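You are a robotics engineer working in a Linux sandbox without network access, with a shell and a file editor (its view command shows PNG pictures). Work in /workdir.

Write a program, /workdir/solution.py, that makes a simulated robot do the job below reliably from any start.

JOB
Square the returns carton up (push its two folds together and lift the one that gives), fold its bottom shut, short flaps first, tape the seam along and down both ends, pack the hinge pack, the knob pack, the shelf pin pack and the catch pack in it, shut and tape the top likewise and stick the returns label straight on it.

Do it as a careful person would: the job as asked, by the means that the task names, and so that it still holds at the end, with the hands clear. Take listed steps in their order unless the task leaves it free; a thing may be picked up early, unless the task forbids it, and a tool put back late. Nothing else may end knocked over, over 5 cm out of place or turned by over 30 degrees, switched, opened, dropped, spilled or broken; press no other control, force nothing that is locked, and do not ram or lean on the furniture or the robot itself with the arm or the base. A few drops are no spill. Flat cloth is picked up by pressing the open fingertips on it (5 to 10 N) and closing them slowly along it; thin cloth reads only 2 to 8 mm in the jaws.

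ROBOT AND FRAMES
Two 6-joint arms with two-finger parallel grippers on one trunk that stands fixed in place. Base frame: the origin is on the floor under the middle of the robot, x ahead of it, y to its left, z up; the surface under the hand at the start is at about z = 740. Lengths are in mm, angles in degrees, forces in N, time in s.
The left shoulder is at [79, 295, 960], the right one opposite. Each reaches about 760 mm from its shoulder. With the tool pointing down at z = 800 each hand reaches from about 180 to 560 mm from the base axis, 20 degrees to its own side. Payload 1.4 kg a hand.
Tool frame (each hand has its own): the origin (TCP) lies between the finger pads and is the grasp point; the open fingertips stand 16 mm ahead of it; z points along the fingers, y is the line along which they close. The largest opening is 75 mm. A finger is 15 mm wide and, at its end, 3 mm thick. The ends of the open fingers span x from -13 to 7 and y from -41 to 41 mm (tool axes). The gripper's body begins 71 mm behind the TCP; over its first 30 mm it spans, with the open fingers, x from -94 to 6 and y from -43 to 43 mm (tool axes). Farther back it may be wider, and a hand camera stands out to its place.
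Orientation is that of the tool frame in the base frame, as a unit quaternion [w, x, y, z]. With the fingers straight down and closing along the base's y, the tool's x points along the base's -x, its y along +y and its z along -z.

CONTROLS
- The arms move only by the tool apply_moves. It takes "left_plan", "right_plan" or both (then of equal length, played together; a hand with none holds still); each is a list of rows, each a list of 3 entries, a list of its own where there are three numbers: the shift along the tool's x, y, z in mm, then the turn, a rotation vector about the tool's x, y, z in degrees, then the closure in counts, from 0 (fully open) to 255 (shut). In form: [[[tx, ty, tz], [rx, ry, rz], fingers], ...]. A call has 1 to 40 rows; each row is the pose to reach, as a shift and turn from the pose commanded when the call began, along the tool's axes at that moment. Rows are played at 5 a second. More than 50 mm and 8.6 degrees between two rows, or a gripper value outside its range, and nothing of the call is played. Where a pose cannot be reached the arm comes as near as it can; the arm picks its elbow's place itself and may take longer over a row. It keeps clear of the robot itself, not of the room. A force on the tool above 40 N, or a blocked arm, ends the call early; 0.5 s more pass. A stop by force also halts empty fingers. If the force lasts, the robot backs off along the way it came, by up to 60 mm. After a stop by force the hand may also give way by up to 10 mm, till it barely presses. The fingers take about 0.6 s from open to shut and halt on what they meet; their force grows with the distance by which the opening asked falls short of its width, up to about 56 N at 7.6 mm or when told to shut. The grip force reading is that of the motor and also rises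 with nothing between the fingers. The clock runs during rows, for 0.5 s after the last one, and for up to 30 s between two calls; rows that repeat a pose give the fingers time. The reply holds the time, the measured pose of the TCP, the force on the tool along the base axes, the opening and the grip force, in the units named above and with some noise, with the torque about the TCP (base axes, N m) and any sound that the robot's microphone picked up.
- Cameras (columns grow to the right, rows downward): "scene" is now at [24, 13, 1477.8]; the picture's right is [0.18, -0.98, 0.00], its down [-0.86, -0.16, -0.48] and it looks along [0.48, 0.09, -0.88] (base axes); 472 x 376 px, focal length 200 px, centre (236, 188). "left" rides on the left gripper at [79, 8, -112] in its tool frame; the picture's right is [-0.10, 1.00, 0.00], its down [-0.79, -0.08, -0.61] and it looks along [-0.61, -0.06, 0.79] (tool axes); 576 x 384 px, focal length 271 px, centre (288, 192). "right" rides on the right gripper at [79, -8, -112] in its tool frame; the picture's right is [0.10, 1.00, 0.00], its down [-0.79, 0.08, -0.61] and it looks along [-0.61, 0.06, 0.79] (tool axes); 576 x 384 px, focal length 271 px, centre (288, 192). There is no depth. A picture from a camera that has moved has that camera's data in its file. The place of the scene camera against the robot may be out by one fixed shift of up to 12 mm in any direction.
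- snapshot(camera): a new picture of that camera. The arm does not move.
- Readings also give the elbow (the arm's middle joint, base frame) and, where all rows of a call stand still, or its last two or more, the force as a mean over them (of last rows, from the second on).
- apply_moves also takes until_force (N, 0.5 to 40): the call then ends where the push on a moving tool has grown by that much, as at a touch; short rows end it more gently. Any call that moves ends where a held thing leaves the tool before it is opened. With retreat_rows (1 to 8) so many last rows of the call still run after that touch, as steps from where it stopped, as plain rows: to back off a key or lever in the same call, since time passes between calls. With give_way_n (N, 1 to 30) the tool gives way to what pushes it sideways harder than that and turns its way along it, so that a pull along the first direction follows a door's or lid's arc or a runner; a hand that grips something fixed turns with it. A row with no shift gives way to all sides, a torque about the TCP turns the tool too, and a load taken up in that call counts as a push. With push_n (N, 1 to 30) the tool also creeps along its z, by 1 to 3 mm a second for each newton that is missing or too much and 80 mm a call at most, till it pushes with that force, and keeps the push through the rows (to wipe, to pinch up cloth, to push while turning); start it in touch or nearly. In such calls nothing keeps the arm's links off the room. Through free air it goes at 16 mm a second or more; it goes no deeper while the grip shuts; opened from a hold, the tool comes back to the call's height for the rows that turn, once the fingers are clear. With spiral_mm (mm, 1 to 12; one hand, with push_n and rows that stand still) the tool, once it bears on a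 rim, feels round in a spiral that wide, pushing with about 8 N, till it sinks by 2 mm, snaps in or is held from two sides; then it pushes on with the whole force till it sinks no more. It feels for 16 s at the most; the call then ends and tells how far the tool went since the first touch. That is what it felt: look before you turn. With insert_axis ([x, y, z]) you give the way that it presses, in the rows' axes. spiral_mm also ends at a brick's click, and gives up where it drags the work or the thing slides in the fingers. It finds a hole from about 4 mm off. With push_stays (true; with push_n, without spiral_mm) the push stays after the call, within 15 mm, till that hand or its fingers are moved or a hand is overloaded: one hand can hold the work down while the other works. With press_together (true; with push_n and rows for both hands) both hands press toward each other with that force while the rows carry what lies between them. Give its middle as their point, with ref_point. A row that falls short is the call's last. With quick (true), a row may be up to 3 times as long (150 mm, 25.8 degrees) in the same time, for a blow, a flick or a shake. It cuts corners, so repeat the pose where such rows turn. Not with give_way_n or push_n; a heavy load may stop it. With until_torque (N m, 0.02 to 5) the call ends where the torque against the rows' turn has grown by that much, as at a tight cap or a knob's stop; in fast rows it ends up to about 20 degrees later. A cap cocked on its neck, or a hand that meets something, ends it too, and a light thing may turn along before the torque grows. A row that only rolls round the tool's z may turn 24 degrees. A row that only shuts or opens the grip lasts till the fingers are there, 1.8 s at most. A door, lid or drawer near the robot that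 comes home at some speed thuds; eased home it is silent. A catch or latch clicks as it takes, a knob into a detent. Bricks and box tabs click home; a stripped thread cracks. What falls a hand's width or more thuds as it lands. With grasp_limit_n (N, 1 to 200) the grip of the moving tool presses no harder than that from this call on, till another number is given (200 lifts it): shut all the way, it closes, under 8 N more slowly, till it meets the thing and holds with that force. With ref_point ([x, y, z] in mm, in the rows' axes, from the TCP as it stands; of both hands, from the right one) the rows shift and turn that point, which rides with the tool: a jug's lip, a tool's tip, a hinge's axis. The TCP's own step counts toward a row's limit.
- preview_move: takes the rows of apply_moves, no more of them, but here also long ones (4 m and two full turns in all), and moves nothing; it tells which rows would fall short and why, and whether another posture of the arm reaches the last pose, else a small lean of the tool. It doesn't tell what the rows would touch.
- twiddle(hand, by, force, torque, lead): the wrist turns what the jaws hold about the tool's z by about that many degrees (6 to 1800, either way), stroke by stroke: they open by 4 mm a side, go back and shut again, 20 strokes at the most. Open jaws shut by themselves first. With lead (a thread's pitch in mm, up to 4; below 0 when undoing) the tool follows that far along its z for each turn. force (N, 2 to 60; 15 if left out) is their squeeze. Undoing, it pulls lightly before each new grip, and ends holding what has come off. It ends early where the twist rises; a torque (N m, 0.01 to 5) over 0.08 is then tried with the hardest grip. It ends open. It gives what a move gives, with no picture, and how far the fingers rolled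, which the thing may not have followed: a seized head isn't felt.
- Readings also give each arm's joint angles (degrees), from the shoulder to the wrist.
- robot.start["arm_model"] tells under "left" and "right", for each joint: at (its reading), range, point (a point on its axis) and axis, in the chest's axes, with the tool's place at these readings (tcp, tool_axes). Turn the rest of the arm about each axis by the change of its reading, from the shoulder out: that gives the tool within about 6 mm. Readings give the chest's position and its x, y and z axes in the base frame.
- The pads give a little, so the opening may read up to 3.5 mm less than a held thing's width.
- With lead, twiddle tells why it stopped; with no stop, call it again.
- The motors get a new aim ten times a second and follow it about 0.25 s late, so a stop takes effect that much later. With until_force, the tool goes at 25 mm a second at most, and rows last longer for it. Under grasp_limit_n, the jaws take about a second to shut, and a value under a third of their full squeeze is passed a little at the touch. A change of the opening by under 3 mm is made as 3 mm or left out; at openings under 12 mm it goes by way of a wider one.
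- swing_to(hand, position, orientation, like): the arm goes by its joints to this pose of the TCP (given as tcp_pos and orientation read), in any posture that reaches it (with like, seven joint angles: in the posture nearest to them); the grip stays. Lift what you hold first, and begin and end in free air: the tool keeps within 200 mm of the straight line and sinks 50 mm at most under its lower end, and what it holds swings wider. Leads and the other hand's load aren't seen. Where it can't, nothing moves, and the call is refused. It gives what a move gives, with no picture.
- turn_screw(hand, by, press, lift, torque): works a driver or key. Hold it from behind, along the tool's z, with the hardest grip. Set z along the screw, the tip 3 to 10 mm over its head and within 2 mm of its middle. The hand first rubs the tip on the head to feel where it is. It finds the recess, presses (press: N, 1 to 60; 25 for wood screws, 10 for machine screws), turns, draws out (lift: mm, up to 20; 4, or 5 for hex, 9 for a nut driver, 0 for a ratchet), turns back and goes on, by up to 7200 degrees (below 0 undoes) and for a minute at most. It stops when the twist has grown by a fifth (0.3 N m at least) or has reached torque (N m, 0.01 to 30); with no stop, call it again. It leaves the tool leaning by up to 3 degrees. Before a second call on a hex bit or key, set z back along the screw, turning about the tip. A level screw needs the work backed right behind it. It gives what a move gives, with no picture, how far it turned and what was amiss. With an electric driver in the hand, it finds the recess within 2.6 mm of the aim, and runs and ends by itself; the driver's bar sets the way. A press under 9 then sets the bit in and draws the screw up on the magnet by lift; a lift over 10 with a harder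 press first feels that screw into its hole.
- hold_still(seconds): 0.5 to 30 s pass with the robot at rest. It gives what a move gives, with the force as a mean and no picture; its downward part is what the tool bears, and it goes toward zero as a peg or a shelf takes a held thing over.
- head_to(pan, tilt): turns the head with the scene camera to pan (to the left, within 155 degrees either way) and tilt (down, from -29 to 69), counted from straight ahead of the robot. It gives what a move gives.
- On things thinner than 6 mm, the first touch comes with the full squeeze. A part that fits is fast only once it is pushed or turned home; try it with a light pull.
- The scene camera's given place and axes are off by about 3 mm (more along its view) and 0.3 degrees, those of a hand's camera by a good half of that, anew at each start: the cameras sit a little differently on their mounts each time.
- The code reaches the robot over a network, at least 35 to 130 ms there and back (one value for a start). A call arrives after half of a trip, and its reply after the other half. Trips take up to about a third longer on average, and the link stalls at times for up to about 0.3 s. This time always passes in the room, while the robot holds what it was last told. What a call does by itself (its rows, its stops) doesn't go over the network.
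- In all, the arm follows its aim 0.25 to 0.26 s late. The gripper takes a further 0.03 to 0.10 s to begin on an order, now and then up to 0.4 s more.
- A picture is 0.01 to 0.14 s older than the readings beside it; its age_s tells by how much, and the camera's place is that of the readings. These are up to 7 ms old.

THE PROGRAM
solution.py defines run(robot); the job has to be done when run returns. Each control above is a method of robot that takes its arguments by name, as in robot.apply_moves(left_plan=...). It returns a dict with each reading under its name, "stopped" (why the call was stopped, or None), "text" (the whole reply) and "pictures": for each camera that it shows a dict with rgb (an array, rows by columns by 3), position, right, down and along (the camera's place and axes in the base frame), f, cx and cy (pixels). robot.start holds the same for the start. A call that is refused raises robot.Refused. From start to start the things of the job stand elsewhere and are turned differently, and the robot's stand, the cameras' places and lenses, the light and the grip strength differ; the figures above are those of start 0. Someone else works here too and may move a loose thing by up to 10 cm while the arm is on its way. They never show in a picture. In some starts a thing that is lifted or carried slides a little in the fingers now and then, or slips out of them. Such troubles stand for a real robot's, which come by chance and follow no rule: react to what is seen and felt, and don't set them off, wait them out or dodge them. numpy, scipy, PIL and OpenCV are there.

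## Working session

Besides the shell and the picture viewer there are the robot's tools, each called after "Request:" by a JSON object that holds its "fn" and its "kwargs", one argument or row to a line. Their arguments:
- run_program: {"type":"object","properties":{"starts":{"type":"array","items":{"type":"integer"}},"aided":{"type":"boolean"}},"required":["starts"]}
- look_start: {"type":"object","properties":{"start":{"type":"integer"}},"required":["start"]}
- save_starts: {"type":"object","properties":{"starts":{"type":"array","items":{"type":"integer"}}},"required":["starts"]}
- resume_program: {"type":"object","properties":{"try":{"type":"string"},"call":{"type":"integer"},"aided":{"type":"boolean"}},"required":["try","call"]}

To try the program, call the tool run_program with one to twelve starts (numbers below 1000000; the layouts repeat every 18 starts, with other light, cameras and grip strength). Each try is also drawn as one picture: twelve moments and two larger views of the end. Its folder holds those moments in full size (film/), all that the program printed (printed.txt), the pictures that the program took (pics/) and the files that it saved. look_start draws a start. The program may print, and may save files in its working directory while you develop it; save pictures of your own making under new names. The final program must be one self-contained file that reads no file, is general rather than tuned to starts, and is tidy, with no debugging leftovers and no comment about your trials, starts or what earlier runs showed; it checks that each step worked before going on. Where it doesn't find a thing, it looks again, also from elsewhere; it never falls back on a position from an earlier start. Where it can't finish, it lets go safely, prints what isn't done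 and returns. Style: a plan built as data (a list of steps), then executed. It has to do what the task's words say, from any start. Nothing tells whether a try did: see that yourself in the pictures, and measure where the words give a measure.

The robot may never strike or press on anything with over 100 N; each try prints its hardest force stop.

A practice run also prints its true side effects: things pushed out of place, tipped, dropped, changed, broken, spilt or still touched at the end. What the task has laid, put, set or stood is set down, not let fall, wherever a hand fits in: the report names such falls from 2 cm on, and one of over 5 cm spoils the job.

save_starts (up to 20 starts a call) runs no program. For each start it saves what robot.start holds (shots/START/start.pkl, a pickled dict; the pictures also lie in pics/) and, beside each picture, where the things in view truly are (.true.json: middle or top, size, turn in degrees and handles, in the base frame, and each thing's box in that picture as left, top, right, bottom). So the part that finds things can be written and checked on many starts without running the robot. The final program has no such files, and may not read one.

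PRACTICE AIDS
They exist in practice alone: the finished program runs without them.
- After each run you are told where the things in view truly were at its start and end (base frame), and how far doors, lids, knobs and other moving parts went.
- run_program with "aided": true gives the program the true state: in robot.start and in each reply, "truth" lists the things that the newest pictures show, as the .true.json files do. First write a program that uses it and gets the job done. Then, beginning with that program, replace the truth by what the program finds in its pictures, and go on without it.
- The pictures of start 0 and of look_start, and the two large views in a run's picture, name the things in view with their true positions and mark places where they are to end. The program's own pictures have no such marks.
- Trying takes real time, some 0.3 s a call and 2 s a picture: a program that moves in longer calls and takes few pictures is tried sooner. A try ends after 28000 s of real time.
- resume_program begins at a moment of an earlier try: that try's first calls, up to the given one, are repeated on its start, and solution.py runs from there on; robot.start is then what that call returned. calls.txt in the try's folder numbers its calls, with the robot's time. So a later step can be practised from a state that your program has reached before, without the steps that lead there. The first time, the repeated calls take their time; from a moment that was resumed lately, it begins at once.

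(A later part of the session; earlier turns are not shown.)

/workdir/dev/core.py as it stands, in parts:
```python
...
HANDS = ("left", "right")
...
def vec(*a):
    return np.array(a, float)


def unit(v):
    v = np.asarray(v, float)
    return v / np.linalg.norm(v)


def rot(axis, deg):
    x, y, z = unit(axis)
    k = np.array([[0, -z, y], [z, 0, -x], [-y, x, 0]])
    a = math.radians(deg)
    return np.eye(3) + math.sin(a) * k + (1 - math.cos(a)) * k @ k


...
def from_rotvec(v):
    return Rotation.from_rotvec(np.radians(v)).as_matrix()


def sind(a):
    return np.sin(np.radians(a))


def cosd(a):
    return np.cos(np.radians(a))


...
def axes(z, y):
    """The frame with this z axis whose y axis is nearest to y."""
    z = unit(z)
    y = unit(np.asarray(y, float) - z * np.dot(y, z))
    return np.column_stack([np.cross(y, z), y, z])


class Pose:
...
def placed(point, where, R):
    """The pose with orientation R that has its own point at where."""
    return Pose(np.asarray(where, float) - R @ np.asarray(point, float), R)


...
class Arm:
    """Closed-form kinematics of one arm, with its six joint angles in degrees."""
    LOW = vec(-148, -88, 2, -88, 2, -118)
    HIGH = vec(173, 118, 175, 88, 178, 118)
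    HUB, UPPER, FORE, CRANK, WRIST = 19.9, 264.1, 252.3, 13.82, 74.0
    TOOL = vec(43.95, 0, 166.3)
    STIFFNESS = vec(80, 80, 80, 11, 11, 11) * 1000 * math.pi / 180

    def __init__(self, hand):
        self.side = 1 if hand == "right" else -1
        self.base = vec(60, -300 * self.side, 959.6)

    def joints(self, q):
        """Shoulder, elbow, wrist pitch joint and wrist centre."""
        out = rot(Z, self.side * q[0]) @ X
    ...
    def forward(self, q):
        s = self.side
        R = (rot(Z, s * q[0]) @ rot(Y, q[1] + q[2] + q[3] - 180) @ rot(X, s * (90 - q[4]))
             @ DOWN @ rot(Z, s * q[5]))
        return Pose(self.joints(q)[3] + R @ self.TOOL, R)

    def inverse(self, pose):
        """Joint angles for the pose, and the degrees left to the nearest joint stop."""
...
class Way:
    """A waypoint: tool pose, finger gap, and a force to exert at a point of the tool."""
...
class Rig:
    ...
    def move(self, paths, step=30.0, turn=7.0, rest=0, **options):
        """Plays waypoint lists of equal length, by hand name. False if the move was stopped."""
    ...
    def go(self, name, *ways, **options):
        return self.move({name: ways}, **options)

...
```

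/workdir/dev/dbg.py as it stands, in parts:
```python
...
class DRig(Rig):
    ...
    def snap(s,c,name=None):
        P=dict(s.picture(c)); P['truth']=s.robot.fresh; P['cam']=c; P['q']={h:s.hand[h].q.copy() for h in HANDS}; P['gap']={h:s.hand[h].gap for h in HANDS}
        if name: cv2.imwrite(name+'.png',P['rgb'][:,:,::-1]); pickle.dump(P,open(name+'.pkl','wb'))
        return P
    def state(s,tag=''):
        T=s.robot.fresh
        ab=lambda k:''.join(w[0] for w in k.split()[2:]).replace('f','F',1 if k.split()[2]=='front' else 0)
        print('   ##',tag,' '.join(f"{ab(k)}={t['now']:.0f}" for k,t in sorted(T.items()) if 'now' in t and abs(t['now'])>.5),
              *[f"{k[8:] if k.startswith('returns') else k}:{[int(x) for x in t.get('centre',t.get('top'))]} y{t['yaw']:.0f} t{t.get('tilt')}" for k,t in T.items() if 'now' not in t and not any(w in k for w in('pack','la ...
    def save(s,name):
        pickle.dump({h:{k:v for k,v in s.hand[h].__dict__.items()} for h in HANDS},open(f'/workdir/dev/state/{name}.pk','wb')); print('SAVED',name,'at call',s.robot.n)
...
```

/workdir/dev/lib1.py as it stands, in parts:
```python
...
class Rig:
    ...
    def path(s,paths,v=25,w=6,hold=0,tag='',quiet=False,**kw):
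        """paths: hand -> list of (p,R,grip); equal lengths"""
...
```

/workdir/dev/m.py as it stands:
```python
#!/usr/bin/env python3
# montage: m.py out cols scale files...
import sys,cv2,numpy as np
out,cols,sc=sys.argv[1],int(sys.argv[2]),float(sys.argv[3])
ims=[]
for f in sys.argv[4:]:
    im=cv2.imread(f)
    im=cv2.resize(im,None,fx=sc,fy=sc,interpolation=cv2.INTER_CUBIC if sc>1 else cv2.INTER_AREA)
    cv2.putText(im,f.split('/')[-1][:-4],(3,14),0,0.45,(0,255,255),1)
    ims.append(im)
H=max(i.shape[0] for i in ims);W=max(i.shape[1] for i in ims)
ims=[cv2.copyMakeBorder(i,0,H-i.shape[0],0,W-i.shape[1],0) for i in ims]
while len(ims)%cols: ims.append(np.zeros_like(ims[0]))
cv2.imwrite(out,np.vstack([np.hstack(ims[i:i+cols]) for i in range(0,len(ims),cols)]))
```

View /workdir/runs/008_start5/q12.png

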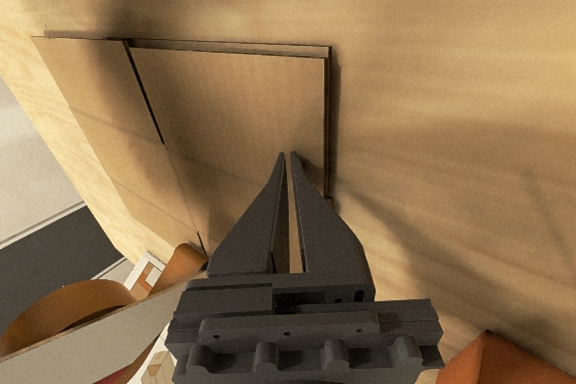

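```bash
cd /workdir; cut -c1-190 runs/005_start5/printed.txt | tail -42; python3 dev/m.py v/a.png 4 0.8 runs/005_start5/{l1,r1,l3,r3,b15,b50,b90,c1}.png
```

```text
[1] 4s  l p=[391.2  41.6 902.6] lag=[-1.8  2.6 -1.3] [ 0.8 -0.1 -0.4] F=[-4.2  1.5 -0.8] T=[0.02, 0.0, 0.01] gap=0.0 gf=39.5 q=[25 31 88 48 64 28] 
[1] 4s  r p=[ 391.1 -390.4  907.2] lag=[-1.9  1.6  1.2] [-0.1  0.4  1. ] F=[-3.6  1.3 -0.2] T=[-0.01, 0.03, 0.01] gap=75.0 gf=0.1 q=[-22  21  96  63  90  67] 
[3] 6s  l p=[394.5  40.6 779.2] lag=[1.5 1.6 0.3] [ 0.5 -0.2 -0.2] F=[0.  0.4 1.7] T=[0.05, 0.0, -0.01] gap=0.0 gf=39.5 q=[25 44 98 24 64 28] 
[3] 6s  r p=[ 392.6 -392.9  784.2] lag=[-0.4 -0.9  3.2] [-0.1  0.4  0.5] F=[-0.5  0.6  1.7] T=[-0.02, 0.03, 0.03] gap=75.0 gf=0.0 q=[-22  33 109  38  90  67] 
[6] 10s touch l p=[392.5  39.3 754.1] lag=[-0.5  0.3 20.2] [-0.3  0.2 -0.4] F=[0.4 2.4 2.5] T=[-0.06, -0.04, 0.0] gap=0.0 gf=39.0 q=[25 47 99 20 63 28] stopped in row 12 (left hand): the for
    TEXT ["stopped in row 12 (left hand): the force on the tool changed by as much as was asked; the commanded pose now lies on the row's line, as far along as the tool got"]
[7] 11s  l p=[392.5  39.2 754.4] lag=[ 0.  -0.1 -1.7] [-0.  -0.2  0.2] F=[ 0.3 -0.2 -1.4] T=[-0.05, -0.01, -0.03] gap=0.0 gf=39.3 q=[25 47 99 20 63 28] 
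[8] 14s touch r p=[ 393.  -388.7  760.4] lag=[ 0.   3.3 24.4] [1.1 0.2 0.9] F=[ 1.9 -0.1 -1.4] T=[0.01, -0.05, -0.02] gap=75.0 gf=0.0 q=[-22  37 110  34  89  67] stopped in row 11 (right han
    TEXT ["stopped in row 11 (right hand): the force on the tool changed by as much as was asked; the commanded pose now lies on the row's line, as far along as the tool got"]
[9] 15s  r p=[ 392.2 -388.9  762. ] lag=[-0.8 -0.2 -0.4] [-0.1  0.1 -0.1] F=[ 2.5 -0.8 -2.3] T=[0.03, -0.06, 0.01] gap=75.0 gf=0.1 q=[-22  36 110  34  89  67] 
[12] 17s  l p=[391.1  24.5 755.7] lag=[-1.4  0.2 -0.4] [-0.5 -0.3 -0.6] F=[-3.   2.2  0.7] T=[-0.05, -0.04, -0.02] gap=0.0 gf=39.1 q=[27 48 98 20 63 30] 
[13] 18s  r p=[ 391.4 -383.2  762. ] lag=[-1.6 -0.5 -0.4] [0.1 0.2 0.4] F=[ 1.6 -1.5 -1.4] T=[0.05, -0.03, 0.04] gap=75.0 gf=0.1 q=[-21  36 111  34  89  67] 
   carton {'left wall': 2.0, 'left bottom flap': 0.0, 'back wall': 178.0, 'left top flap': 0.0, 'front bottom flap': 0.0, 'back bottom flap': 0.0, 'back top flap': 0.0} [([393.0, -97.0, 742.
[15] 20s  r p=[ 391.3 -376.1  761.9] lag=[-1.7  0.6 -0.5] [0.1 0.6 0.2] F=[ 3.4 -1.2 -2.2] T=[0.06, 0.0, 0.04] gap=75.0 gf=0.1 q=[-20  36 111  34  89  68] 
   carton {'left wall': 2.0, 'back wall': 178.0, 'left bottom flap': 0.0, 'left top flap': 0.0, 'back bottom flap': 0.0, 'front bottom flap': 0.0, 'back top flap': 0.0} [([393.0, -97.0, 742.
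[17] 21s  r p=[ 390.2 -373.4  761.7] lag=[-2.8 -2.7 -0.7] [-0.7  0.6  0.1] F=[ 1.8 -2.7  0.3] T=[-0.01, -0.03, -0.02] gap=75.0 gf=0.1 q=[-20  35 112  34  90  70] 
   carton {'left wall': 2.0, 'back wall': 178.0, 'left bottom flap': 0.0, 'left top flap': 0.0, 'back bottom flap': 0.0, 'front bottom flap': 0.0, 'back top flap': 0.0} [([393.0, -97.0, 742.
[19] 23s  r p=[ 391.9 -371.1  761.2] lag=[-1.1 -6.4 -1.2] [-1.7  0.4 -0.4] F=[ 1.5 -3.8  1.4] T=[0.02, -0.05, -0.1] gap=75.0 gf=0.1 q=[-19  35 113  33  91  71] 
   carton {'left wall': 2.0, 'back wall': 178.0, 'left bottom flap': 0.0, 'left top flap': 0.0, 'back bottom flap': 0.0, 'front bottom flap': 0.0, 'back top flap': 0.0} [([393.0, -96.0, 742.
[21] 25s  r p=[ 393.4 -369.6  761.1] lag=[  0.4 -10.9  -1.3] [-2.9  0.3 -0.7] F=[ 1.5 -6.2  0.2] T=[0.02, 0.0, -0.14] gap=75.0 gf=0.1 q=[-18  35 113  32  92  72] 
   carton {'left wall': 2.0, 'back wall': 178.0, 'left bottom flap': 0.0, 'left top flap': 0.0, 'back bottom flap': 0.0, 'front bottom flap': 0.0, 'back top flap': 0.0} [([394.0, -96.0, 742.
[25] 27s  r p=[ 396.2 -367.8  770.5] lag=[  3.2 -12.5  -1.1] [-3.2 -0.7 -0.9] F=[ 3.3 -5.4 -2. ] T=[0.0, 0.03, -0.14] gap=75.0 gf=0.1 q=[-18  33 113  33  92  72] 
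   carton {'left wall': 2.0, 'back wall': 178.0, 'left bottom flap': 0.0, 'left top flap': 0.0, 'back bottom flap': 0.0, 'front bottom flap': 0.0, 'back top flap': 0.0} [([395.0, -95.0, 745.
[27] 28s  r p=[ 397.2 -367.2  777.6] lag=[  4.2 -13.1  -3.1] [-3.2 -0.7 -0.7] F=[-0.3 -3.7 -2.5] T=[0.0, -0.11, -0.08] gap=75.0 gf=0.1 q=[-17  32 113  34  92  72] 
   carton {'left wall': 2.0, 'back wall': 178.0, 'left bottom flap': 0.0, 'left top flap': 0.0, 'back bottom flap': 0.0, 'front bottom flap': 0.0, 'back top flap': 0.0} [([395.0, -95.0, 747.
[29] 30s  r p=[ 397.4 -365.1  793.9] lag=[  4.4 -14.9  -2.4] [-3.9 -0.7 -0.7] F=[ 0.4 -5.3 -2.2] T=[-0.03, -0.04, -0.08] gap=75.0 gf=0.0 q=[-17  29 112  37  92  73] 
   carton {'left wall': 2.0, 'back wall': 178.0, 'left bottom flap': 0.0, 'left top flap': 0.0, 'back bottom flap': 0.0, 'front bottom flap': 0.0, 'back top flap': 0.0} [([395.0, -94.0, 751.
[31] 32s  r p=[ 398.4 -361.2  813.1] lag=[  5.4 -20.5  -4.4] [-5.7 -0.7 -0.5] F=[ 0.1 -7.8 -1. ] T=[-0.05, -0.01, 0.0] gap=75.0 gf=0.0 q=[-15  26 111  41  94  74] 
   carton {'left wall': 2.0, 'back wall': 178.0, 'left bottom flap': 0.0, 'left top flap': 0.0, 'back bottom flap': 0.0, 'front bottom flap': 0.0, 'back top flap': 0.0} [([395.0, -93.0, 757.
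[33] 34s  r p=[ 399.5 -354.5  836.9] lag=[  6.5 -27.7  -4.8] [-7.9 -1.2  0.1] F=[  0.6 -11.1  -0.5] T=[-0.04, -0.05, 0.15] gap=75.0 gf=0.0 q=[-13  23 110  45  96  76] 
   carton {'left wall': 2.0, 'back wall': 178.0, 'left bottom flap': 0.0, 'left top flap': 0.0, 'back bottom flap': 0.0, 'front bottom flap': 0.0, 'back top flap': 0.0} [([396.0, -91.0, 764.
[35] 37s  r p=[ 398.8 -339.7  868.8] lag=[  5.8 -41.2  -3.7] [-12.2  -1.1   0.3] F=[ -0.2 -16.4   3. ] T=[-0.18, -0.03, 0.17] gap=75.0 gf=0.0 q=[ -9  19 108  51 101  80] 
   carton {'left wall': 2.0, 'back wall': 178.0, 'left bottom flap': 0.0, 'left top flap': 0.0, 'front bottom flap': 0.0, 'back bottom flap': 0.0, 'back top flap': 0.0} [([396.0, -85.0, 773.
[37] 39s  r p=[ 396.5 -285.5  893.3] lag=[  3.5 -22.2  -1.6] [-7.2 -0.8  0.6] F=[-0.4 -8.5  8.7] T=[-0.17, -0.31, 0.22] gap=75.0 gf=0.1 q=[ -2  16 105  58  96  86] 
   carton {'left wall': 59.1, 'left bottom flap': 0.0, 'back wall': 120.9, 'left top flap': 0.0, 'right bottom flap': -0.0, 'back bottom flap': 0.0, 'front bottom flap': 0.0, 'back top flap'
[39] 42s  r p=[ 395.7 -225.7  913.9] lag=[ 2.7 -2.2  6.4] [-0.5 -1.   0.7] F=[-2.6 -3.7 15.4] T=[-0.05, -0.5, 0.06] gap=74.7 gf=0.2 q=[  5  15 102  61  90  93] 
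   carton {'left wall': 84.6, 'left bottom flap': 0.0, 'back wall': 95.4, 'left top flap': 0.0, 'right bottom flap': -0.0, 'back bottom flap': 0.0, 'front bottom flap': 0.0, 'back top flap':
[41] 44s  r p=[ 397.6 -198.7  915. ] lag=[ 4.6 -3.   5.1] [-0.9 -1.7  1. ] F=[-1.5 -4.8 11.6] T=[0.0, -0.47, 0.12] gap=75.0 gf=0.1 q=[ 10  16 101  61  90  98] 
   carton {'left wall': 93.9, 'left bottom flap': 0.0, 'back wall': 86.1, 'left top flap': 7.4, 'right bottom flap': -0.0, 'back bottom flap': 0.0, 'front bottom flap': 0.0, 'back top flap':
[45] 47s  r p=[ 396.2 -256.1  910. ] lag=[ 3.2 -0.4  0.1] [-0.6 -0.6 -0.7] F=[-0.3 -0.9  0.8] T=[0.02, -0.12, 0.01] gap=75.0 gf=0.0 q=[  0  16 103  61  89  90] 
   carton {'left wall': 72.8, 'right wall': 72.8, 'left bottom flap': 0.0, 'back wall': 107.2, 'left top flap': 1.4, 'right bottom flap': -0.0, 'right top flap': -0.0, 'back bottom flap': 0.
   carton {'left wall': 72.8, 'right wall': 72.8, 'left bottom flap': 0.0, 'back wall': 107.2, 'left top flap': 1.4, 'right bottom flap': -0.0, 'right top flap': -0.0, 'back bottom flap': 0.
```

View /workdir/v/a.png

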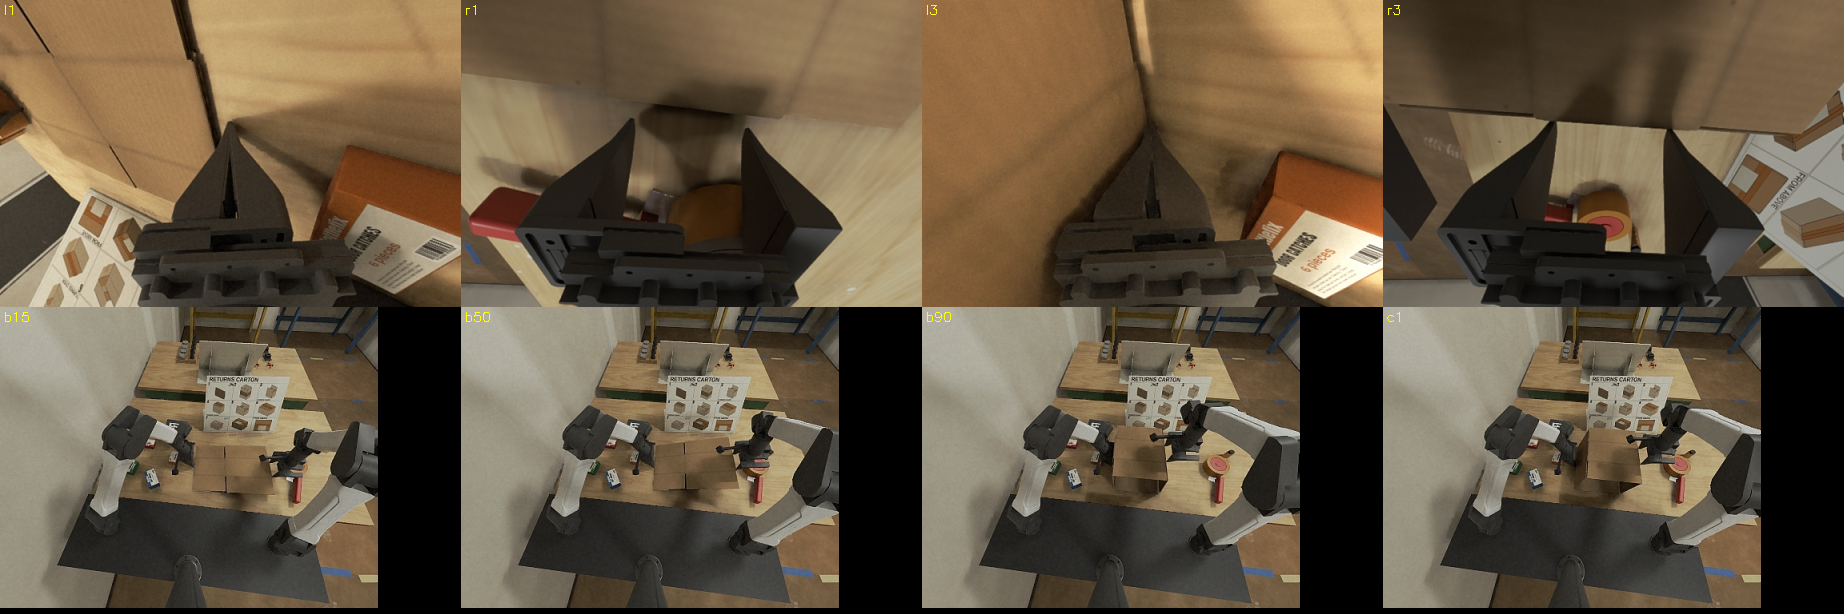

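```bash
cd /workdir; sed -i 's/STIFFNESS = vec(80, 80, 80, 11, 11, 11)/STIFFNESS = vec(200, 350, 280, 20, 15, 12)/' dev/core.py
cat > dev/srch1.py <<'E'
import sys; sys.path.insert(0,'/workdir/dev')
from dbg import *
import itertools
TIP=vec(-3,0,16)
def paddle(side,centre,half,gam,phi,cam,ax=Y):
    # side +1 right hand (at -ax), tool points inward along ax*side
    inw=ax*side; fwd=np.cross(ax,Z)
    lat=fwd*cosd(phi)-Z*sind(phi)
    z=inw*cosd(gam)+lat*sind(gam); x=(inw*sind(gam)-lat*cosd(gam))*cam
    R=np.column_stack([x,np.cross(z,x),z])
    return placed(vec(7 if cam>0 else -13,0,16),centre-inw*half,R)
A={1:Arm('right'),-1:Arm('left')}
res=[]
for cy in (-60,-100,-140):
  for x0,x1 in ((390,350),(420,350),(420,390),(450,390),(390,390)):
    best=[]
    for gam,phi0,cam,dh,dw in itertools.product((25,33,40,48),(0,10,20,30,40),(1,-1),(0,25),(0,30)):
        if cam<0 and gam>33: continue
        m=99
        for s in (1,-1):
            m=min(m,A[s].inverse(paddle(s,vec(x0+dh,cy,824+dw),114,gam,phi0,cam))[1],A[s].inverse(paddle(s,vec(x1+dw,cy,873-dh),114,gam,phi0+90,cam))[1])
        best.append((round(m),gam,phi0,cam,dh,dw))
    best.sort(reverse=True); print(cy,x0,x1,best[:3])
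E
python3 dev/srch1.py
```

```text
-60 390 350 [(11, 48, 30, 1, 25, 30), (11, 40, 30, 1, 25, 30), (11, 40, 30, 1, 0, 30)]
-60 420 350 [(13, 33, 30, -1, 25, 0), (11, 48, 30, 1, 25, 30), (11, 40, 30, 1, 25, 30)]
-60 420 390 [(12, 48, 30, 1, 25, 0), (11, 40, 30, 1, 25, 0), (11, 40, 20, 1, 25, 30)]
-60 450 390 [(12, 48, 30, 1, 25, 0), (12, 48, 20, 1, 25, 30), (11, 40, 30, 1, 25, 0)]
-60 390 390 [(12, 48, 30, 1, 25, 0), (11, 40, 30, 1, 25, 0), (10, 33, 30, 1, 25, 30)]
-100 390 350 [(7, 33, 30, -1, 25, 0), (3, 48, 40, 1, 25, 0), (3, 48, 30, 1, 25, 30)]
-100 420 350 [(7, 33, 30, -1, 25, 0), (6, 33, 20, -1, 25, 30), (5, 25, 20, -1, 25, 30)]
-100 420 390 [(6, 33, 20, -1, 25, 30), (4, 48, 30, 1, 25, 0), (4, 48, 20, 1, 25, 30)]
-100 450 390 [(8, 33, 20, -1, 25, 30), (6, 33, 20, -1, 25, 0), (5, 25, 20, -1, 25, 0)]
-100 390 390 [(4, 48, 30, 1, 25, 0), (4, 48, 20, 1, 25, 30), (3, 48, 30, 1, 0, 0)]
-140 390 350 [(0, 33, 20, -1, 25, 30), (-2, 33, 20, -1, 25, 0), (-5, 48, 40, 1, 25, 0)]
-140 420 350 [(5, 33, 20, -1, 25, 30), (4, 33, 20, -1, 25, 0), (1, 33, 20, -1, 0, 30)]
-140 420 390 [(4, 33, 20, -1, 25, 0), (0, 33, 20, -1, 25, 30), (-1, 33, 20, -1, 0, 0)]
-140 450 390 [(4, 33, 20, -1, 25, 0), (2, 33, 10, -1, 25, 30), (0, 33, 20, -1, 25, 30)]
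-140 390 390 [(0, 33, 20, -1, 25, 30), (-2, 33, 20, -1, 25, 0), (-3, 48, 30, 1, 25, 30)]
```

```bash
cd /workdir; cat > dev/lay.py <<'E'
import json,glob,numpy as np,cv2
def load(n):
    T={}
    for f in sorted(glob.glob(f'/workdir/shots/{n}/pics/*.true.json')):
        d=json.load(open(f))
        for v in d.values():
            if isinstance(v,list):
                for t in v: T[t['name']]=t
    return T
if __name__=='__main__':
  ims=[]
  for n in range(18):
    T=load(n); im=np.full((240,400,3),255,np.uint8); s=.3
    P=lambda p:(int(180-p[1]*s),int(250-p[0]*s))
    def rect(c,sz,yaw,col,off=0):
        u=np.array([np.cos(np.radians(yaw)),np.sin(np.radians(yaw))]);v=np.array([-u[1],u[0]]);c=np.array(c[:2])+u*off
        cv2.polylines(im,[np.array([P(c+a*u*sz[0]/2+b*v*sz[1]/2) for a,b in((1,1),(1,-1),(-1,-1),(-1,1))])],True,col)
    for x in (200,400,600): cv2.line(im,P((x,600)),P((x,-730)),(225,225,225))
    for y in (-300,0,300): cv2.line(im,P((0,y)),P((900,y)),(225,225,225))
    for k,t in T.items():
        if 'size' in t and 'centre' in t:
            if k=='returns carton': rect(t['centre'],(380,266),t['yaw'],(0,100,160),80); rect(t['centre'],t['size'],t['yaw'],(0,100,160))
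            else: rect(t['centre'],t['size'],t['yaw'],(0,0,255) if 'gun' in k else (255,0,0) if 'pack' in k else (0,0,0))
    cv2.putText(im,str(n),(3,20),0,.6,(0,0,0)); cv2.rectangle(im,(0,0),(399,239),(0,0,0)); ims.append(im)
  ims+=[ims[0]*0]*2
  cv2.imwrite('/workdir/v/lay.png',np.vstack([np.hstack(ims[i:i+4]) for i in range(0,20,4)]))
E
python3 dev/lay.py
```

```text
(no output)
```

View /workdir/v/lay.png

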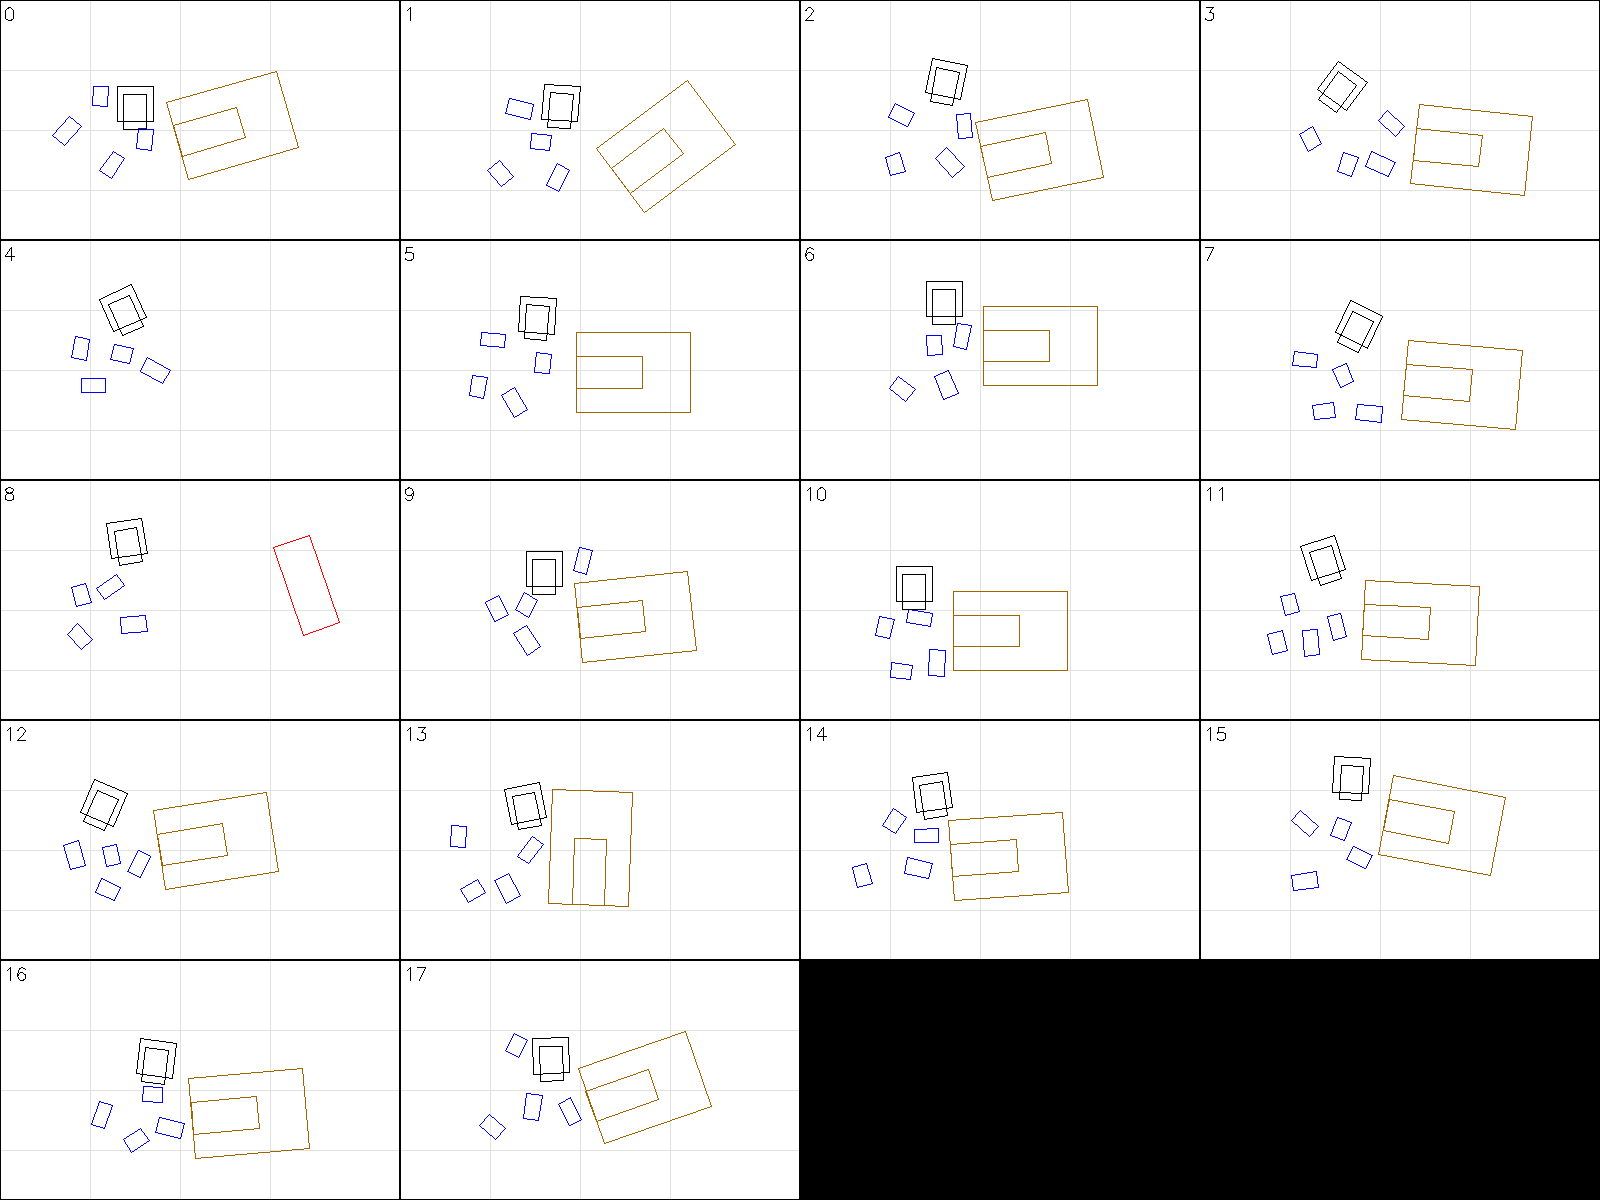

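```bash
cd /workdir; cat > dev/dry.py <<'E'
# dry robot: perfect tracking, for offline reach checks
import sys; sys.path.insert(0,'/workdir/dev')
from core import *
import pickle
class Dry:
    class Refused(Exception): pass
    def __init__(s,n=5,q=None):
        s.start=pickle.load(open(f'/workdir/shots/{n}/start.pkl','rb')); s.r=dict(s.start); s.r['text']=''; s.r['stopped']=None
        s.cmd={h:Arm(h).forward(np.delete(np.array(s.r[h+'_joint angles']),2)) for h in HANDS}
    def apply_moves(s,**kw):
        for h in HANDS:
            if h+'_plan' in kw:
                p,r,c=kw[h+'_plan'][-1]; s.cmd[h]=s.cmd[h]@Pose(p,from_rotvec(r))
                s.r[h+'_joint angles']=list(np.insert(Arm(h).inverse(s.cmd[h])[0],2,0)); s.r[h+'_finger_gap']=round(75*(1-c/255),1)
        return dict(s.r)
    def hold_still(s,**kw): return dict(s.r)
    def snapshot(s,camera): return dict(s.r)
E
cat > dev/st.py <<'E'
from dbg import *
TIP=vec(-3,0,16); NOSE=vec(7,0,16); HEEL=vec(-13,0,16); TABLE=740.
def dump(g,*words):
    g.snap('scene')
    for k,t in g.robot.fresh.items():
        if any(w in k for w in words): print('    ',k[8:],{a:b for a,b in t.items() if a in('centre','top','pivot','axis','now','yaw','tilt')})
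def lean(toward,deg,side):
    """tool pointing down, its tip leaning toward a direction, closing axis near side"""
    return axes(-Z*cosd(deg)+unit(toward)*sind(deg),side)
def square(g,c,yaw):
    u=rot(Z,yaw)@X; n=np.cross(Z,u); c=vec(c[0],c[1],TABLE)
    A=c-u*111; C=c+u*271
    Rl=lean(u,30,-u); Rr=lean(-u,15,n)
    l=lambda d,z,f=0:Way(placed(TIP,A-u*d+Z*z,Rl),4,u*f,TIP)
    r=lambda th,d=0,z=0,f=0:Way(placed(NOSE,C+u*(d+160*(cosd(th)-1))+Z*(z+160*sind(th)),Rr),75,-u*f,NOSE)
    g.move({'left':[l(16,150)],'right':[r(0,16,150)]})
    g.move({'left':[l(16,25)],'right':[r(0,16,25)]},rest=2)
    g.move({'left':[l(16,1),l(3,1)],'right':[r(0,16,1),r(0,0,1)]},step=6,rest=2)
    for th,f in ((0,8),(0,14),(4,16),(8,18),(14,18),(22,14),(35,8),(50,3),(65,2),(78,2)):
        g.move({'left':[l(3,1,f)],'right':[r(th,0,1,f)]},step=8,rest=2); g.snap('scene',f'b{th}'); g.state()
    g.move({'left':[l(25,10),l(40,200)],'right':[r(78,70,0),r(78,70,60)]},step=20)
    g.snap('scene','c0'); g.state()
def overbend(g,c,yaw,th0,th1):
    u=rot(Z,yaw)@X; n=np.cross(Z,u); c=vec(c[0],c[1],TABLE)
    R=lean(-u,0,n)
    r=lambda th,z,f=0:Way(placed(TIP,c+u*(160*cosd(th))+Z*(8+z+160*sind(th)),R),75,-(u*cosd(th)+Z*sind(th))*f,TIP)
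    g.go('right',r(th0,60),r(th0,15),rest=2); g.go('right',r(th0,0),r(th0,0,8),step=5,rest=2); g.snap('scene'); g.state()
    for th in list(np.linspace(th0,th1,5)[1:])+[90]:
        g.go('right',r(th,0,8),step=8,rest=2); g.snap('scene'); g.state()
    g.go('right',r(90,60),step=10); g.snap('scene','c1'); g.state()
E
cat > solution.py <<'E'
import sys; sys.path.insert(0,'/workdir/dev')
from st import *
def run(robot):
    g=DRig(robot,5)
    square(g,(393,-97),-90)
    T=g.robot.truth; c=T['returns carton']
    overbend(g,c['centre'],c['yaw'],T['returns carton left wall']['now'],111)
    dump(g,'carton'); g.save('sq')
E
```

```text
(no output)
```

Request:
{"fn": "run_program", "kwargs": {
  "starts": [5],
  "aided": true
}}

```text
start 5: the program ran to its end; ended at 57 s after 41 calls; force stops 0; side effects: none; picture: runs/010_start5/film.png
truly, at the start (base frame, mm): returns carton middle [393.0, -97.0, 742.0], turned -90.0 degrees; hinge pack middle [292.0, 218.0, 760.0], turned 31.0 degrees; returns carton inside top [346.0, -97.0, 823.0], turned -90.0 degrees; knob pack middle [344.0, 339.0, 759.0], turned 170.0 degrees; shelf pin pack middle [500.0, 291.0, 755.0], turned 85.0 degrees; catch pack middle [422.0, 123.0, 757.0], turned 173.0 degrees; returns label middle [558.0, 144.0, 815.0], turned -94.0 degrees; returns carton left bottom flap middle [304.0, -67.0, 748.0], turned to 0.0 degrees (shut 90.0, open 0.0); returns carton front bottom flap middle [300.0, -97.0, 742.0], turned to 0.0 degrees (shut 90.0, open 0.0); returns carton left wall middle [394.0, -67.0, 748.0], turned to 2.0 degrees (shut 90.0, open 0.0); returns carton back bottom flap middle [299.0, -257.0, 751.0], turned to 0.0 degrees (shut 90.0, open 0.0); returns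 carton back wall middle [393.0, -257.0, 751.0], turned to 178.0 degrees (shut 90.0, open 0.0); returns carton left top flap middle [483.0, -67.0, 748.0], turned to 0.0 degrees (shut 90.0, open 0.0); returns carton front top flap middle [487.0, -97.0, 742.0], turned to 0.0 degrees (shut 90.0, open 0.0); returns carton back top flap middle [487.0, -257.0, 751.0], turned to 0.0 degrees (shut 90.0, open 0.0); label feeder middle [583.0, 142.0, 777.0], turned -94.0 degrees
truly, at the end (base frame, mm): returns carton middle [393.0, -97.0, 742.0], turned -90.0 degrees; hinge pack middle [292.0, 218.0, 760.0], turned 31.0 degrees; returns carton inside top [346.0, -97.0, 823.0], turned -90.0 degrees; knob pack middle [344.0, 339.0, 759.0], turned 170.0 degrees; shelf pin pack middle [500.0, 291.0, 755.0], turned 85.0 degrees; catch pack middle [422.0, 123.0, 757.0], turned 173.0 degrees; returns label middle [558.0, 144.0, 815.0], turned -94.0 degrees; returns carton left wall middle [394.0, -67.0, 748.0], turned to 2.0 degrees (shut 90.0, open 0.0); returns carton left bottom flap middle [304.0, -67.0, 748.0], turned to 0.0 degrees (shut 90.0, open 0.0); returns carton front bottom flap middle [300.0, -97.0, 742.0], turned to 0.0 degrees (shut 90.0, open 0.0); returns carton left top flap middle [483.0, -67.0, 748.0], turned to 0.0 degrees (shut 90.0, open 0.0); returns carton front top flap middle [487.0, -97.0, 742.0], turned to 0.0 degrees (shut 90.0, open 0.0); label feeder middle [583.0, 142.0, 777.0], turned -94.0 degrees; returns carton back wall middle [393.0, -257.0, 751.0], turned to 178.0 degrees (shut 90.0, open 0.0); returns carton back bottom flap middle [299.0, -257.0, 751.0], turned to 0.0 degrees (shut 90.0, open 0.0); returns carton back top flap middle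 [487.0, -257.0, 751.0], turned to 0.0 degrees (shut 90.0, open 0.0)
truly, parts that move: returns carton left bottom flap turns from 90 (shut) to 0 (open) degrees: 0 at the start, 0 to 0 on the way, 0 at the end; returns carton front bottom flap turns from 90 (shut) to 0 (open) degrees: 0 at the start, 0 to 0 on the way, 0 at the end; returns carton left wall turns from 90 (shut) to 0 (open) degrees: 2 at the start, 2 to 2 on the way, 2 at the end; returns carton back bottom flap turns from 90 (shut) to 0 (open) degrees: 0 at the start, 0 to 0 on the way, 0 at the end; returns carton back wall turns from 90 (shut) to 0 (open) degrees: 178 at the start, 178 to 178 on the way, 178 at the end; returns carton left top flap turns from 90 (shut) to 0 (open) degrees: 0 at the start, 0 to 0 on the way, 0 at the end; returns carton front top flap turns from 90 (shut) to 0 (open) degrees: 0 at the start, 0 to 0 on the way, 0 at the end; returns carton back top flap turns from 90 (shut) to 0 (open) degrees: 0 at the start, 0 to 0 on the way, 0 at the end
=[ 0.3 -1.2 -2.5] gap=75.0/0 q=[  4  21 113  48  84  94] dq=[ 0.1 -0.5 -0.1  0.6  0.4  0.7]
   ##  bw=178 lw=2 carton:[393, -97, 742] y-90 t0 red tape gun:[399, -444, 769] y-15 t0
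[31] 45s r p=[ 391.6 -173.4  894.9] err=[-1.4  8.9 -2.5][2.2 0.7 0.7] F=[ 0.5 -0.8 -1.4] gap=75.0/0 q=[ 13  18 104  60  86 103] dq=[ 0.1 -0.4  0.2  0.   0.4  0.4]
   ##  bw=178 lw=2 carton:[393, -97, 742] y-90 t0
[33] 48s r p=[ 390.9 -113.9  917.4] err=[-2.1 -2.5 -5.7][-0.6  0.2  0.5] F=[-3.1 -2.7 -1. ] gap=75.0/0 q=[ 24  21  94  67  89 114] dq=[ 0.1  0.4 -0.7  0.9  0.1  0.6]
   ##  bw=178 lw=2 carton:[393, -97, 742] y-90 t0
  !! room right -5.4
[35] 52s r p=[385.4 -49.9 906.1] err=[ -7.6 -13.2  -7.3][-3.   0.7  7.2] F=[-3.6 -2.8 -0.1] gap=75.0/0 q=[ 33  29  84  71  91 117] dq=[ 0.2  0.3 -0.4  0.6  0.4  0.5]
   ##  bw=178 lw=2 carton:[393, -97, 742] y-90 t0
  !! room right -4.6
[37] 54s r p=[ 388.6 -100.9  916.4] err=[-4.4 -6.9 -7.6][-2.2  1.3  0.1] F=[2.9 3.  0. ] gap=75.0/0 q=[ 26  23  91  70  90 117] dq=[ 0.  -0.2 -0.  -0.6 -0.3  0.1]
   ##  bw=178 lw=2 carton:[393, -97, 742] y-90 t0
[39] 57s r p=[395.  -94.4 981.8] err=[ 2.  -0.4 -2.2][-0.5 -0.5  0.2] F=[ 0.5 -0.3 -1.8] gap=75.0/0 q=[ 26  22  78  82  89 117] dq=[-0.1 -0.1 -0.3  0.6 -0.7  0.1]
   ##  bw=178 lw=2 carton:[393, -97, 742] y-90 t0
     carton {'centre': [393.0, -97.0, 742.0], 'yaw': -90.0, 'tilt': 0}
     carton inside {'top': [346.0, -97.0, 823.0], 'yaw': -90.0}
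     carton left wall {'centre': [394.0, -67.0, 748.0], 'axis': [-1.0, 0.0, 0.0], 'pivot': [393.0, -147.0, 749.0], 'now': 2.0}
     carton left bottom flap {'centre': [304.0, -67.0, 748.0], 'axis': [0.0, -1.0, 0.03], 'pivot': [344.0, -67.0, 748.0], 'now': 0.0}
     carton front bottom flap {'centre': [300.0, -97.0, 742.0], 'axis': [0.0, 1.0, 0.0], 'pivot': [340.0, -97.0, 742.0], 'now': 0.0}
     carton left top flap {'centre': [483.0, -67.0, 748.0], 'axis': [0.0, 1.0, -0.03], 'pivot': [443.0, -67.0, 748.0], 'now': 0.0}
     carton front top flap {'centre': [487.0, -97.0, 742.0], 'axis': [0.0, -1.0, 0.0], 'pivot': [447.0, -97.0, 742.0], 'now': 0.0}
     carton back wall {'centre': [393.0, -257.0, 751.0], 'axis': [-1.0, 0.0, 0.0], 'pivot': [393.0, -367.0, 749.0], 'now': 178.0}
     carton back bottom flap {'centre': [299.0, -257.0, 751.0], 'axis': [0.0, -1.0, 0.0], 'pivot': [340.0, -257.0, 751.0], 'now': 0.0}
     carton back top flap {'centre': [487.0, -257.0, 751.0], 'axis': [0.0, 1.0, 0.0], 'pivot': [446.0, -257.0, 751.0], 'now': 0.0}
SAVED sq at call 41
```

```bash
cd /workdir; cut -c1-170 runs/010_start5/printed.txt | head -30
```

```text
[1] 4s l p=[387.8  42.5 903. ] err=[-2.2  4.5 -0.9][ 1.2  0.1 -0.3] F=[-2.4  0.7 -0.2] gap=4.5/0 q=[25 30 90 50 63 29] dq=[ 0.1  0.2 -0.1 -1.  -1.   0.6]
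[1] 4s r p=[ 391.2 -395.5  903.2] err=[-1.8 -0.6 -0.5][-0.6  0.3  1.2] F=[-3.3  1.8  0. ] gap=75.0/0 q=[-28  28  91  70  76  61] dq=[-0.2 -0.   0.2 -0.3 -0.8  0.9]
[2] 6s l p=[391.7  39.9 779.3] err=[1.7 1.9 0.4][ 0.5 -0.1 -0. ] F=[0.  0.4 1.6] gap=4.5/0 q=[ 24  43 100  27  63  30] dq=[ 0.2 -0.1  0.5 -0.7 -0.5  0.3]
[2] 6s r p=[ 392.3 -397.   780.8] err=[-0.7 -2.1  2.2][-0.4  0.2  0.3] F=[-0.6  0.6  1.5] gap=75.0/0 q=[-28  40 102  47  76  62] dq=[ 0.1  0.2  0.4 -0.7 -0.5  0.4]
[3] 8s l p=[388.1  26.8 754.6] err=[-1.9  1.8 -0.3][ 0.3  0.2 -0.3] F=[-3.6  1.9  1.7] gap=4.5/0 q=[26 47 99 22 63 31] dq=[ 0.   0.2 -0.3 -0.3 -0.1  0.4]
[3] 8s r p=[ 396.7 -383.6  764.8] err=[ 3.7 -4.7 10.1][-0.5 -1.2  0.6] F=[-7.  -3.5 28.3] gap=74.4/0 q=[-27  41 105  41  75  63] dq=[ 0.4  1.4  0.7 -1.   0.   1. ]
[4] 10s l p=[390.8   9.  764.4] err=[  0.8 -16.    9.5][-4.  -0.4 -0.8] F=[ 0.1 -0.2  1.3] gap=4.5/0 q=[27 47 99 20 60 33] dq=[ 0.   0.1  0.  -0.3 -0.6  0.3]
[4] 10s r p=[ 398.  -379.4  764.1] err=[ 5.  -0.5  9.5][ 0.  -1.3 -0.2] F=[-6.5 -6.6 27.4] gap=74.4/0 q=[-26  41 105  41  74  64] dq=[ 0.7  1.6  0.4  2.1 -3.8 -0.2]
   ##  bw=178 lw=2 carton:[393, -97, 742] y-90 t0 red tape gun:[401, -481, 772] y-17 t9
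[6] 11s l p=[390.3  -2.  770.7] err=[  0.3 -27.   15.8][-7.2 -0.2 -1.2] F=[-2.2  1.4  1.1] gap=4.5/0 q=[27 47 99 18 57 34] dq=[ 0.2  0.  -0.2 -0.2 -0.7  0.3]
[6] 11s r p=[ 403.6 -369.1  766.7] err=[10.6  9.8 12.1][ 2.3 -2.6  0. ] F=[-3.2 -7.6 24. ] gap=75.0/0 q=[-25  41 105  40  72  65] dq=[ 0.5  1.5  0.7  4.2 -4.5 -0.5]
   ##  bw=178 lw=2 carton:[393, -97, 742] y-90 t0 red tape gun:[407, -473, 772] y-17 t8
[8] 13s l p=[390.   -7.7 773.9] err=[ -0.  -32.7  19. ][-8.3 -0.4 -1.8] F=[-0.3  1.5  1. ] gap=4.5/0 q=[28 47 98 18 56 34] dq=[-0.  -0.   0.  -0.3 -0.7  0.5]
[8] 13s r p=[ 400.8 -351.   780.1] err=[ 7.8 27.6 14.3][ 7.7 -2.9  0.6] F=[ 0.5 -3.9  9.4] gap=75.0/0 q=[-25  40 106  43  67  64] dq=[ 0.3  0.6  0.2  4.  -0.7  0.4]
   ##  bw=178 lw=2 carton:[393, -97, 742] y-90 t0 red tape gun:[404, -450, 769] y-15 t0
[10] 15s l p=[389.6  -9.5 775.6] err=[ -0.4 -34.5  20.7][-9.1 -0.2 -2. ] F=[-0.4  0.4  0.2] gap=4.5/0 q=[28 47 98 17 55 34] dq=[ 0.2 -0.  -0.  -0.6 -0.9  0.7]
[10] 15s r p=[ 384.5 -336.8  791.8] err=[-8.5 40.6 14.9][10.9  1.4  0.4] F=[ 0.1 -0.5 -1.7] gap=75.0/0 q=[-24  40 106  49  66  64] dq=[ 0.  -0.1 -0.2  0.6 -0.7  0.3]
   ##  bw=178 lw=2 carton:[393, -97, 742] y-90 t0 red tape gun:[399, -444, 769] y-15 t0
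[12] 17s l p=[389.6  -9.5 775.6] err=[ -0.4 -34.5  20.7][-9.1 -0.2 -2. ] F=[-0.4  0.2 -0.1] gap=4.5/0 q=[28 47 98 17 55 34] dq=[ 0.2 -0.  -0.  -0.6 -0.9  0.7]
[12] 17s r p=[ 385.5 -333.8  806.9] err=[-7.5 40.3 13.6][10.8  1.3  0.6] F=[ 1.9 -1.2 -0.9] gap=75.0/0 q=[-24  37 106  51  66  64] dq=[-0.  -0.4 -0.1  0.8 -0.7  0.4]
   ##  bw=178 lw=2 carton:[393, -97, 742] y-90 t0 red tape gun:[399, -444, 769] y-15 t0
[14] 19s l p=[389.9  -7.  773.7] err=[ -0.1 -32.   18.9][-8.7 -0.2 -1.6] F=[-0.7 -1.  -1. ] gap=4.5/0 q=[28 47 99 17 56 34] dq=[-0.   0.  -0.2  0.7  0.6  0. ]
[14] 19s r p=[ 388.5 -334.9  826.4] err=[-4.5 32.3 11.8][9.3 0.4 0.6] F=[ 0.2 -1.7 -1.8] gap=75.0/0 q=[-23  34 105  53  66  65] dq=[ 0.2 -0.3 -0.   0.6  0.5  0.7]
   ##  bw=178 lw=2 carton:[393, -97, 742] y-90 t0 red tape gun:[399, -444, 769] y-15 t0
[16] 22s l p=[391.1   5.2 766.3] err=[  1.1 -19.8  11.4][-5.4 -0.1 -0.4] F=[ 0.7 -0.6  0.8] gap=4.5/0 q=[27 47 99 19 58 34] dq=[ 0.   0.1 -0.3  0.9  0.6 -0.6]
[16] 22s r p=[ 389.8 -331.2  853.2] err=[-3.2 18.8  6.8][ 5.2 -0.1  0.6] F=[ 2.8 -1.2 -1.3] gap=75.0/0 q=[-21  28 105  56  70  68] dq=[ 0.1  0.2 -0.5  0.7  0.3  0.5]
   ##  bw=178 lw=2 carton:[393, -97, 742] y-90 t0 red tape gun:[399, -444, 769] y-15 t0
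[18] 24s l p=[389.4  17.2 759.1] err=[-0.6 -7.8  4.2][-2.4  0.1 -0.1] F=[-2.3 -0.1  0.2] gap=4.5/0 q=[26 47 99 21 61 33] dq=[ 0.   0.1 -0.4  0.6  0.6 -0.3]
[18] 24s r p=[ 392.  -314.3  878.3] err=[-1.   7.5  1.1][ 2.4 -0.1  0.8] F=[ 2.1 -1.7 -1.3] gap=75.0/0 q=[-18  24 104  59  72  72] dq=[ 0.1 -0.3 -0.1  0.3  0.5  0.8]
   ##  bw=178 lw=2 carton:[393, -97, 742] y-90 t0 red tape gun:[399, -444, 769] y-15 t0
```

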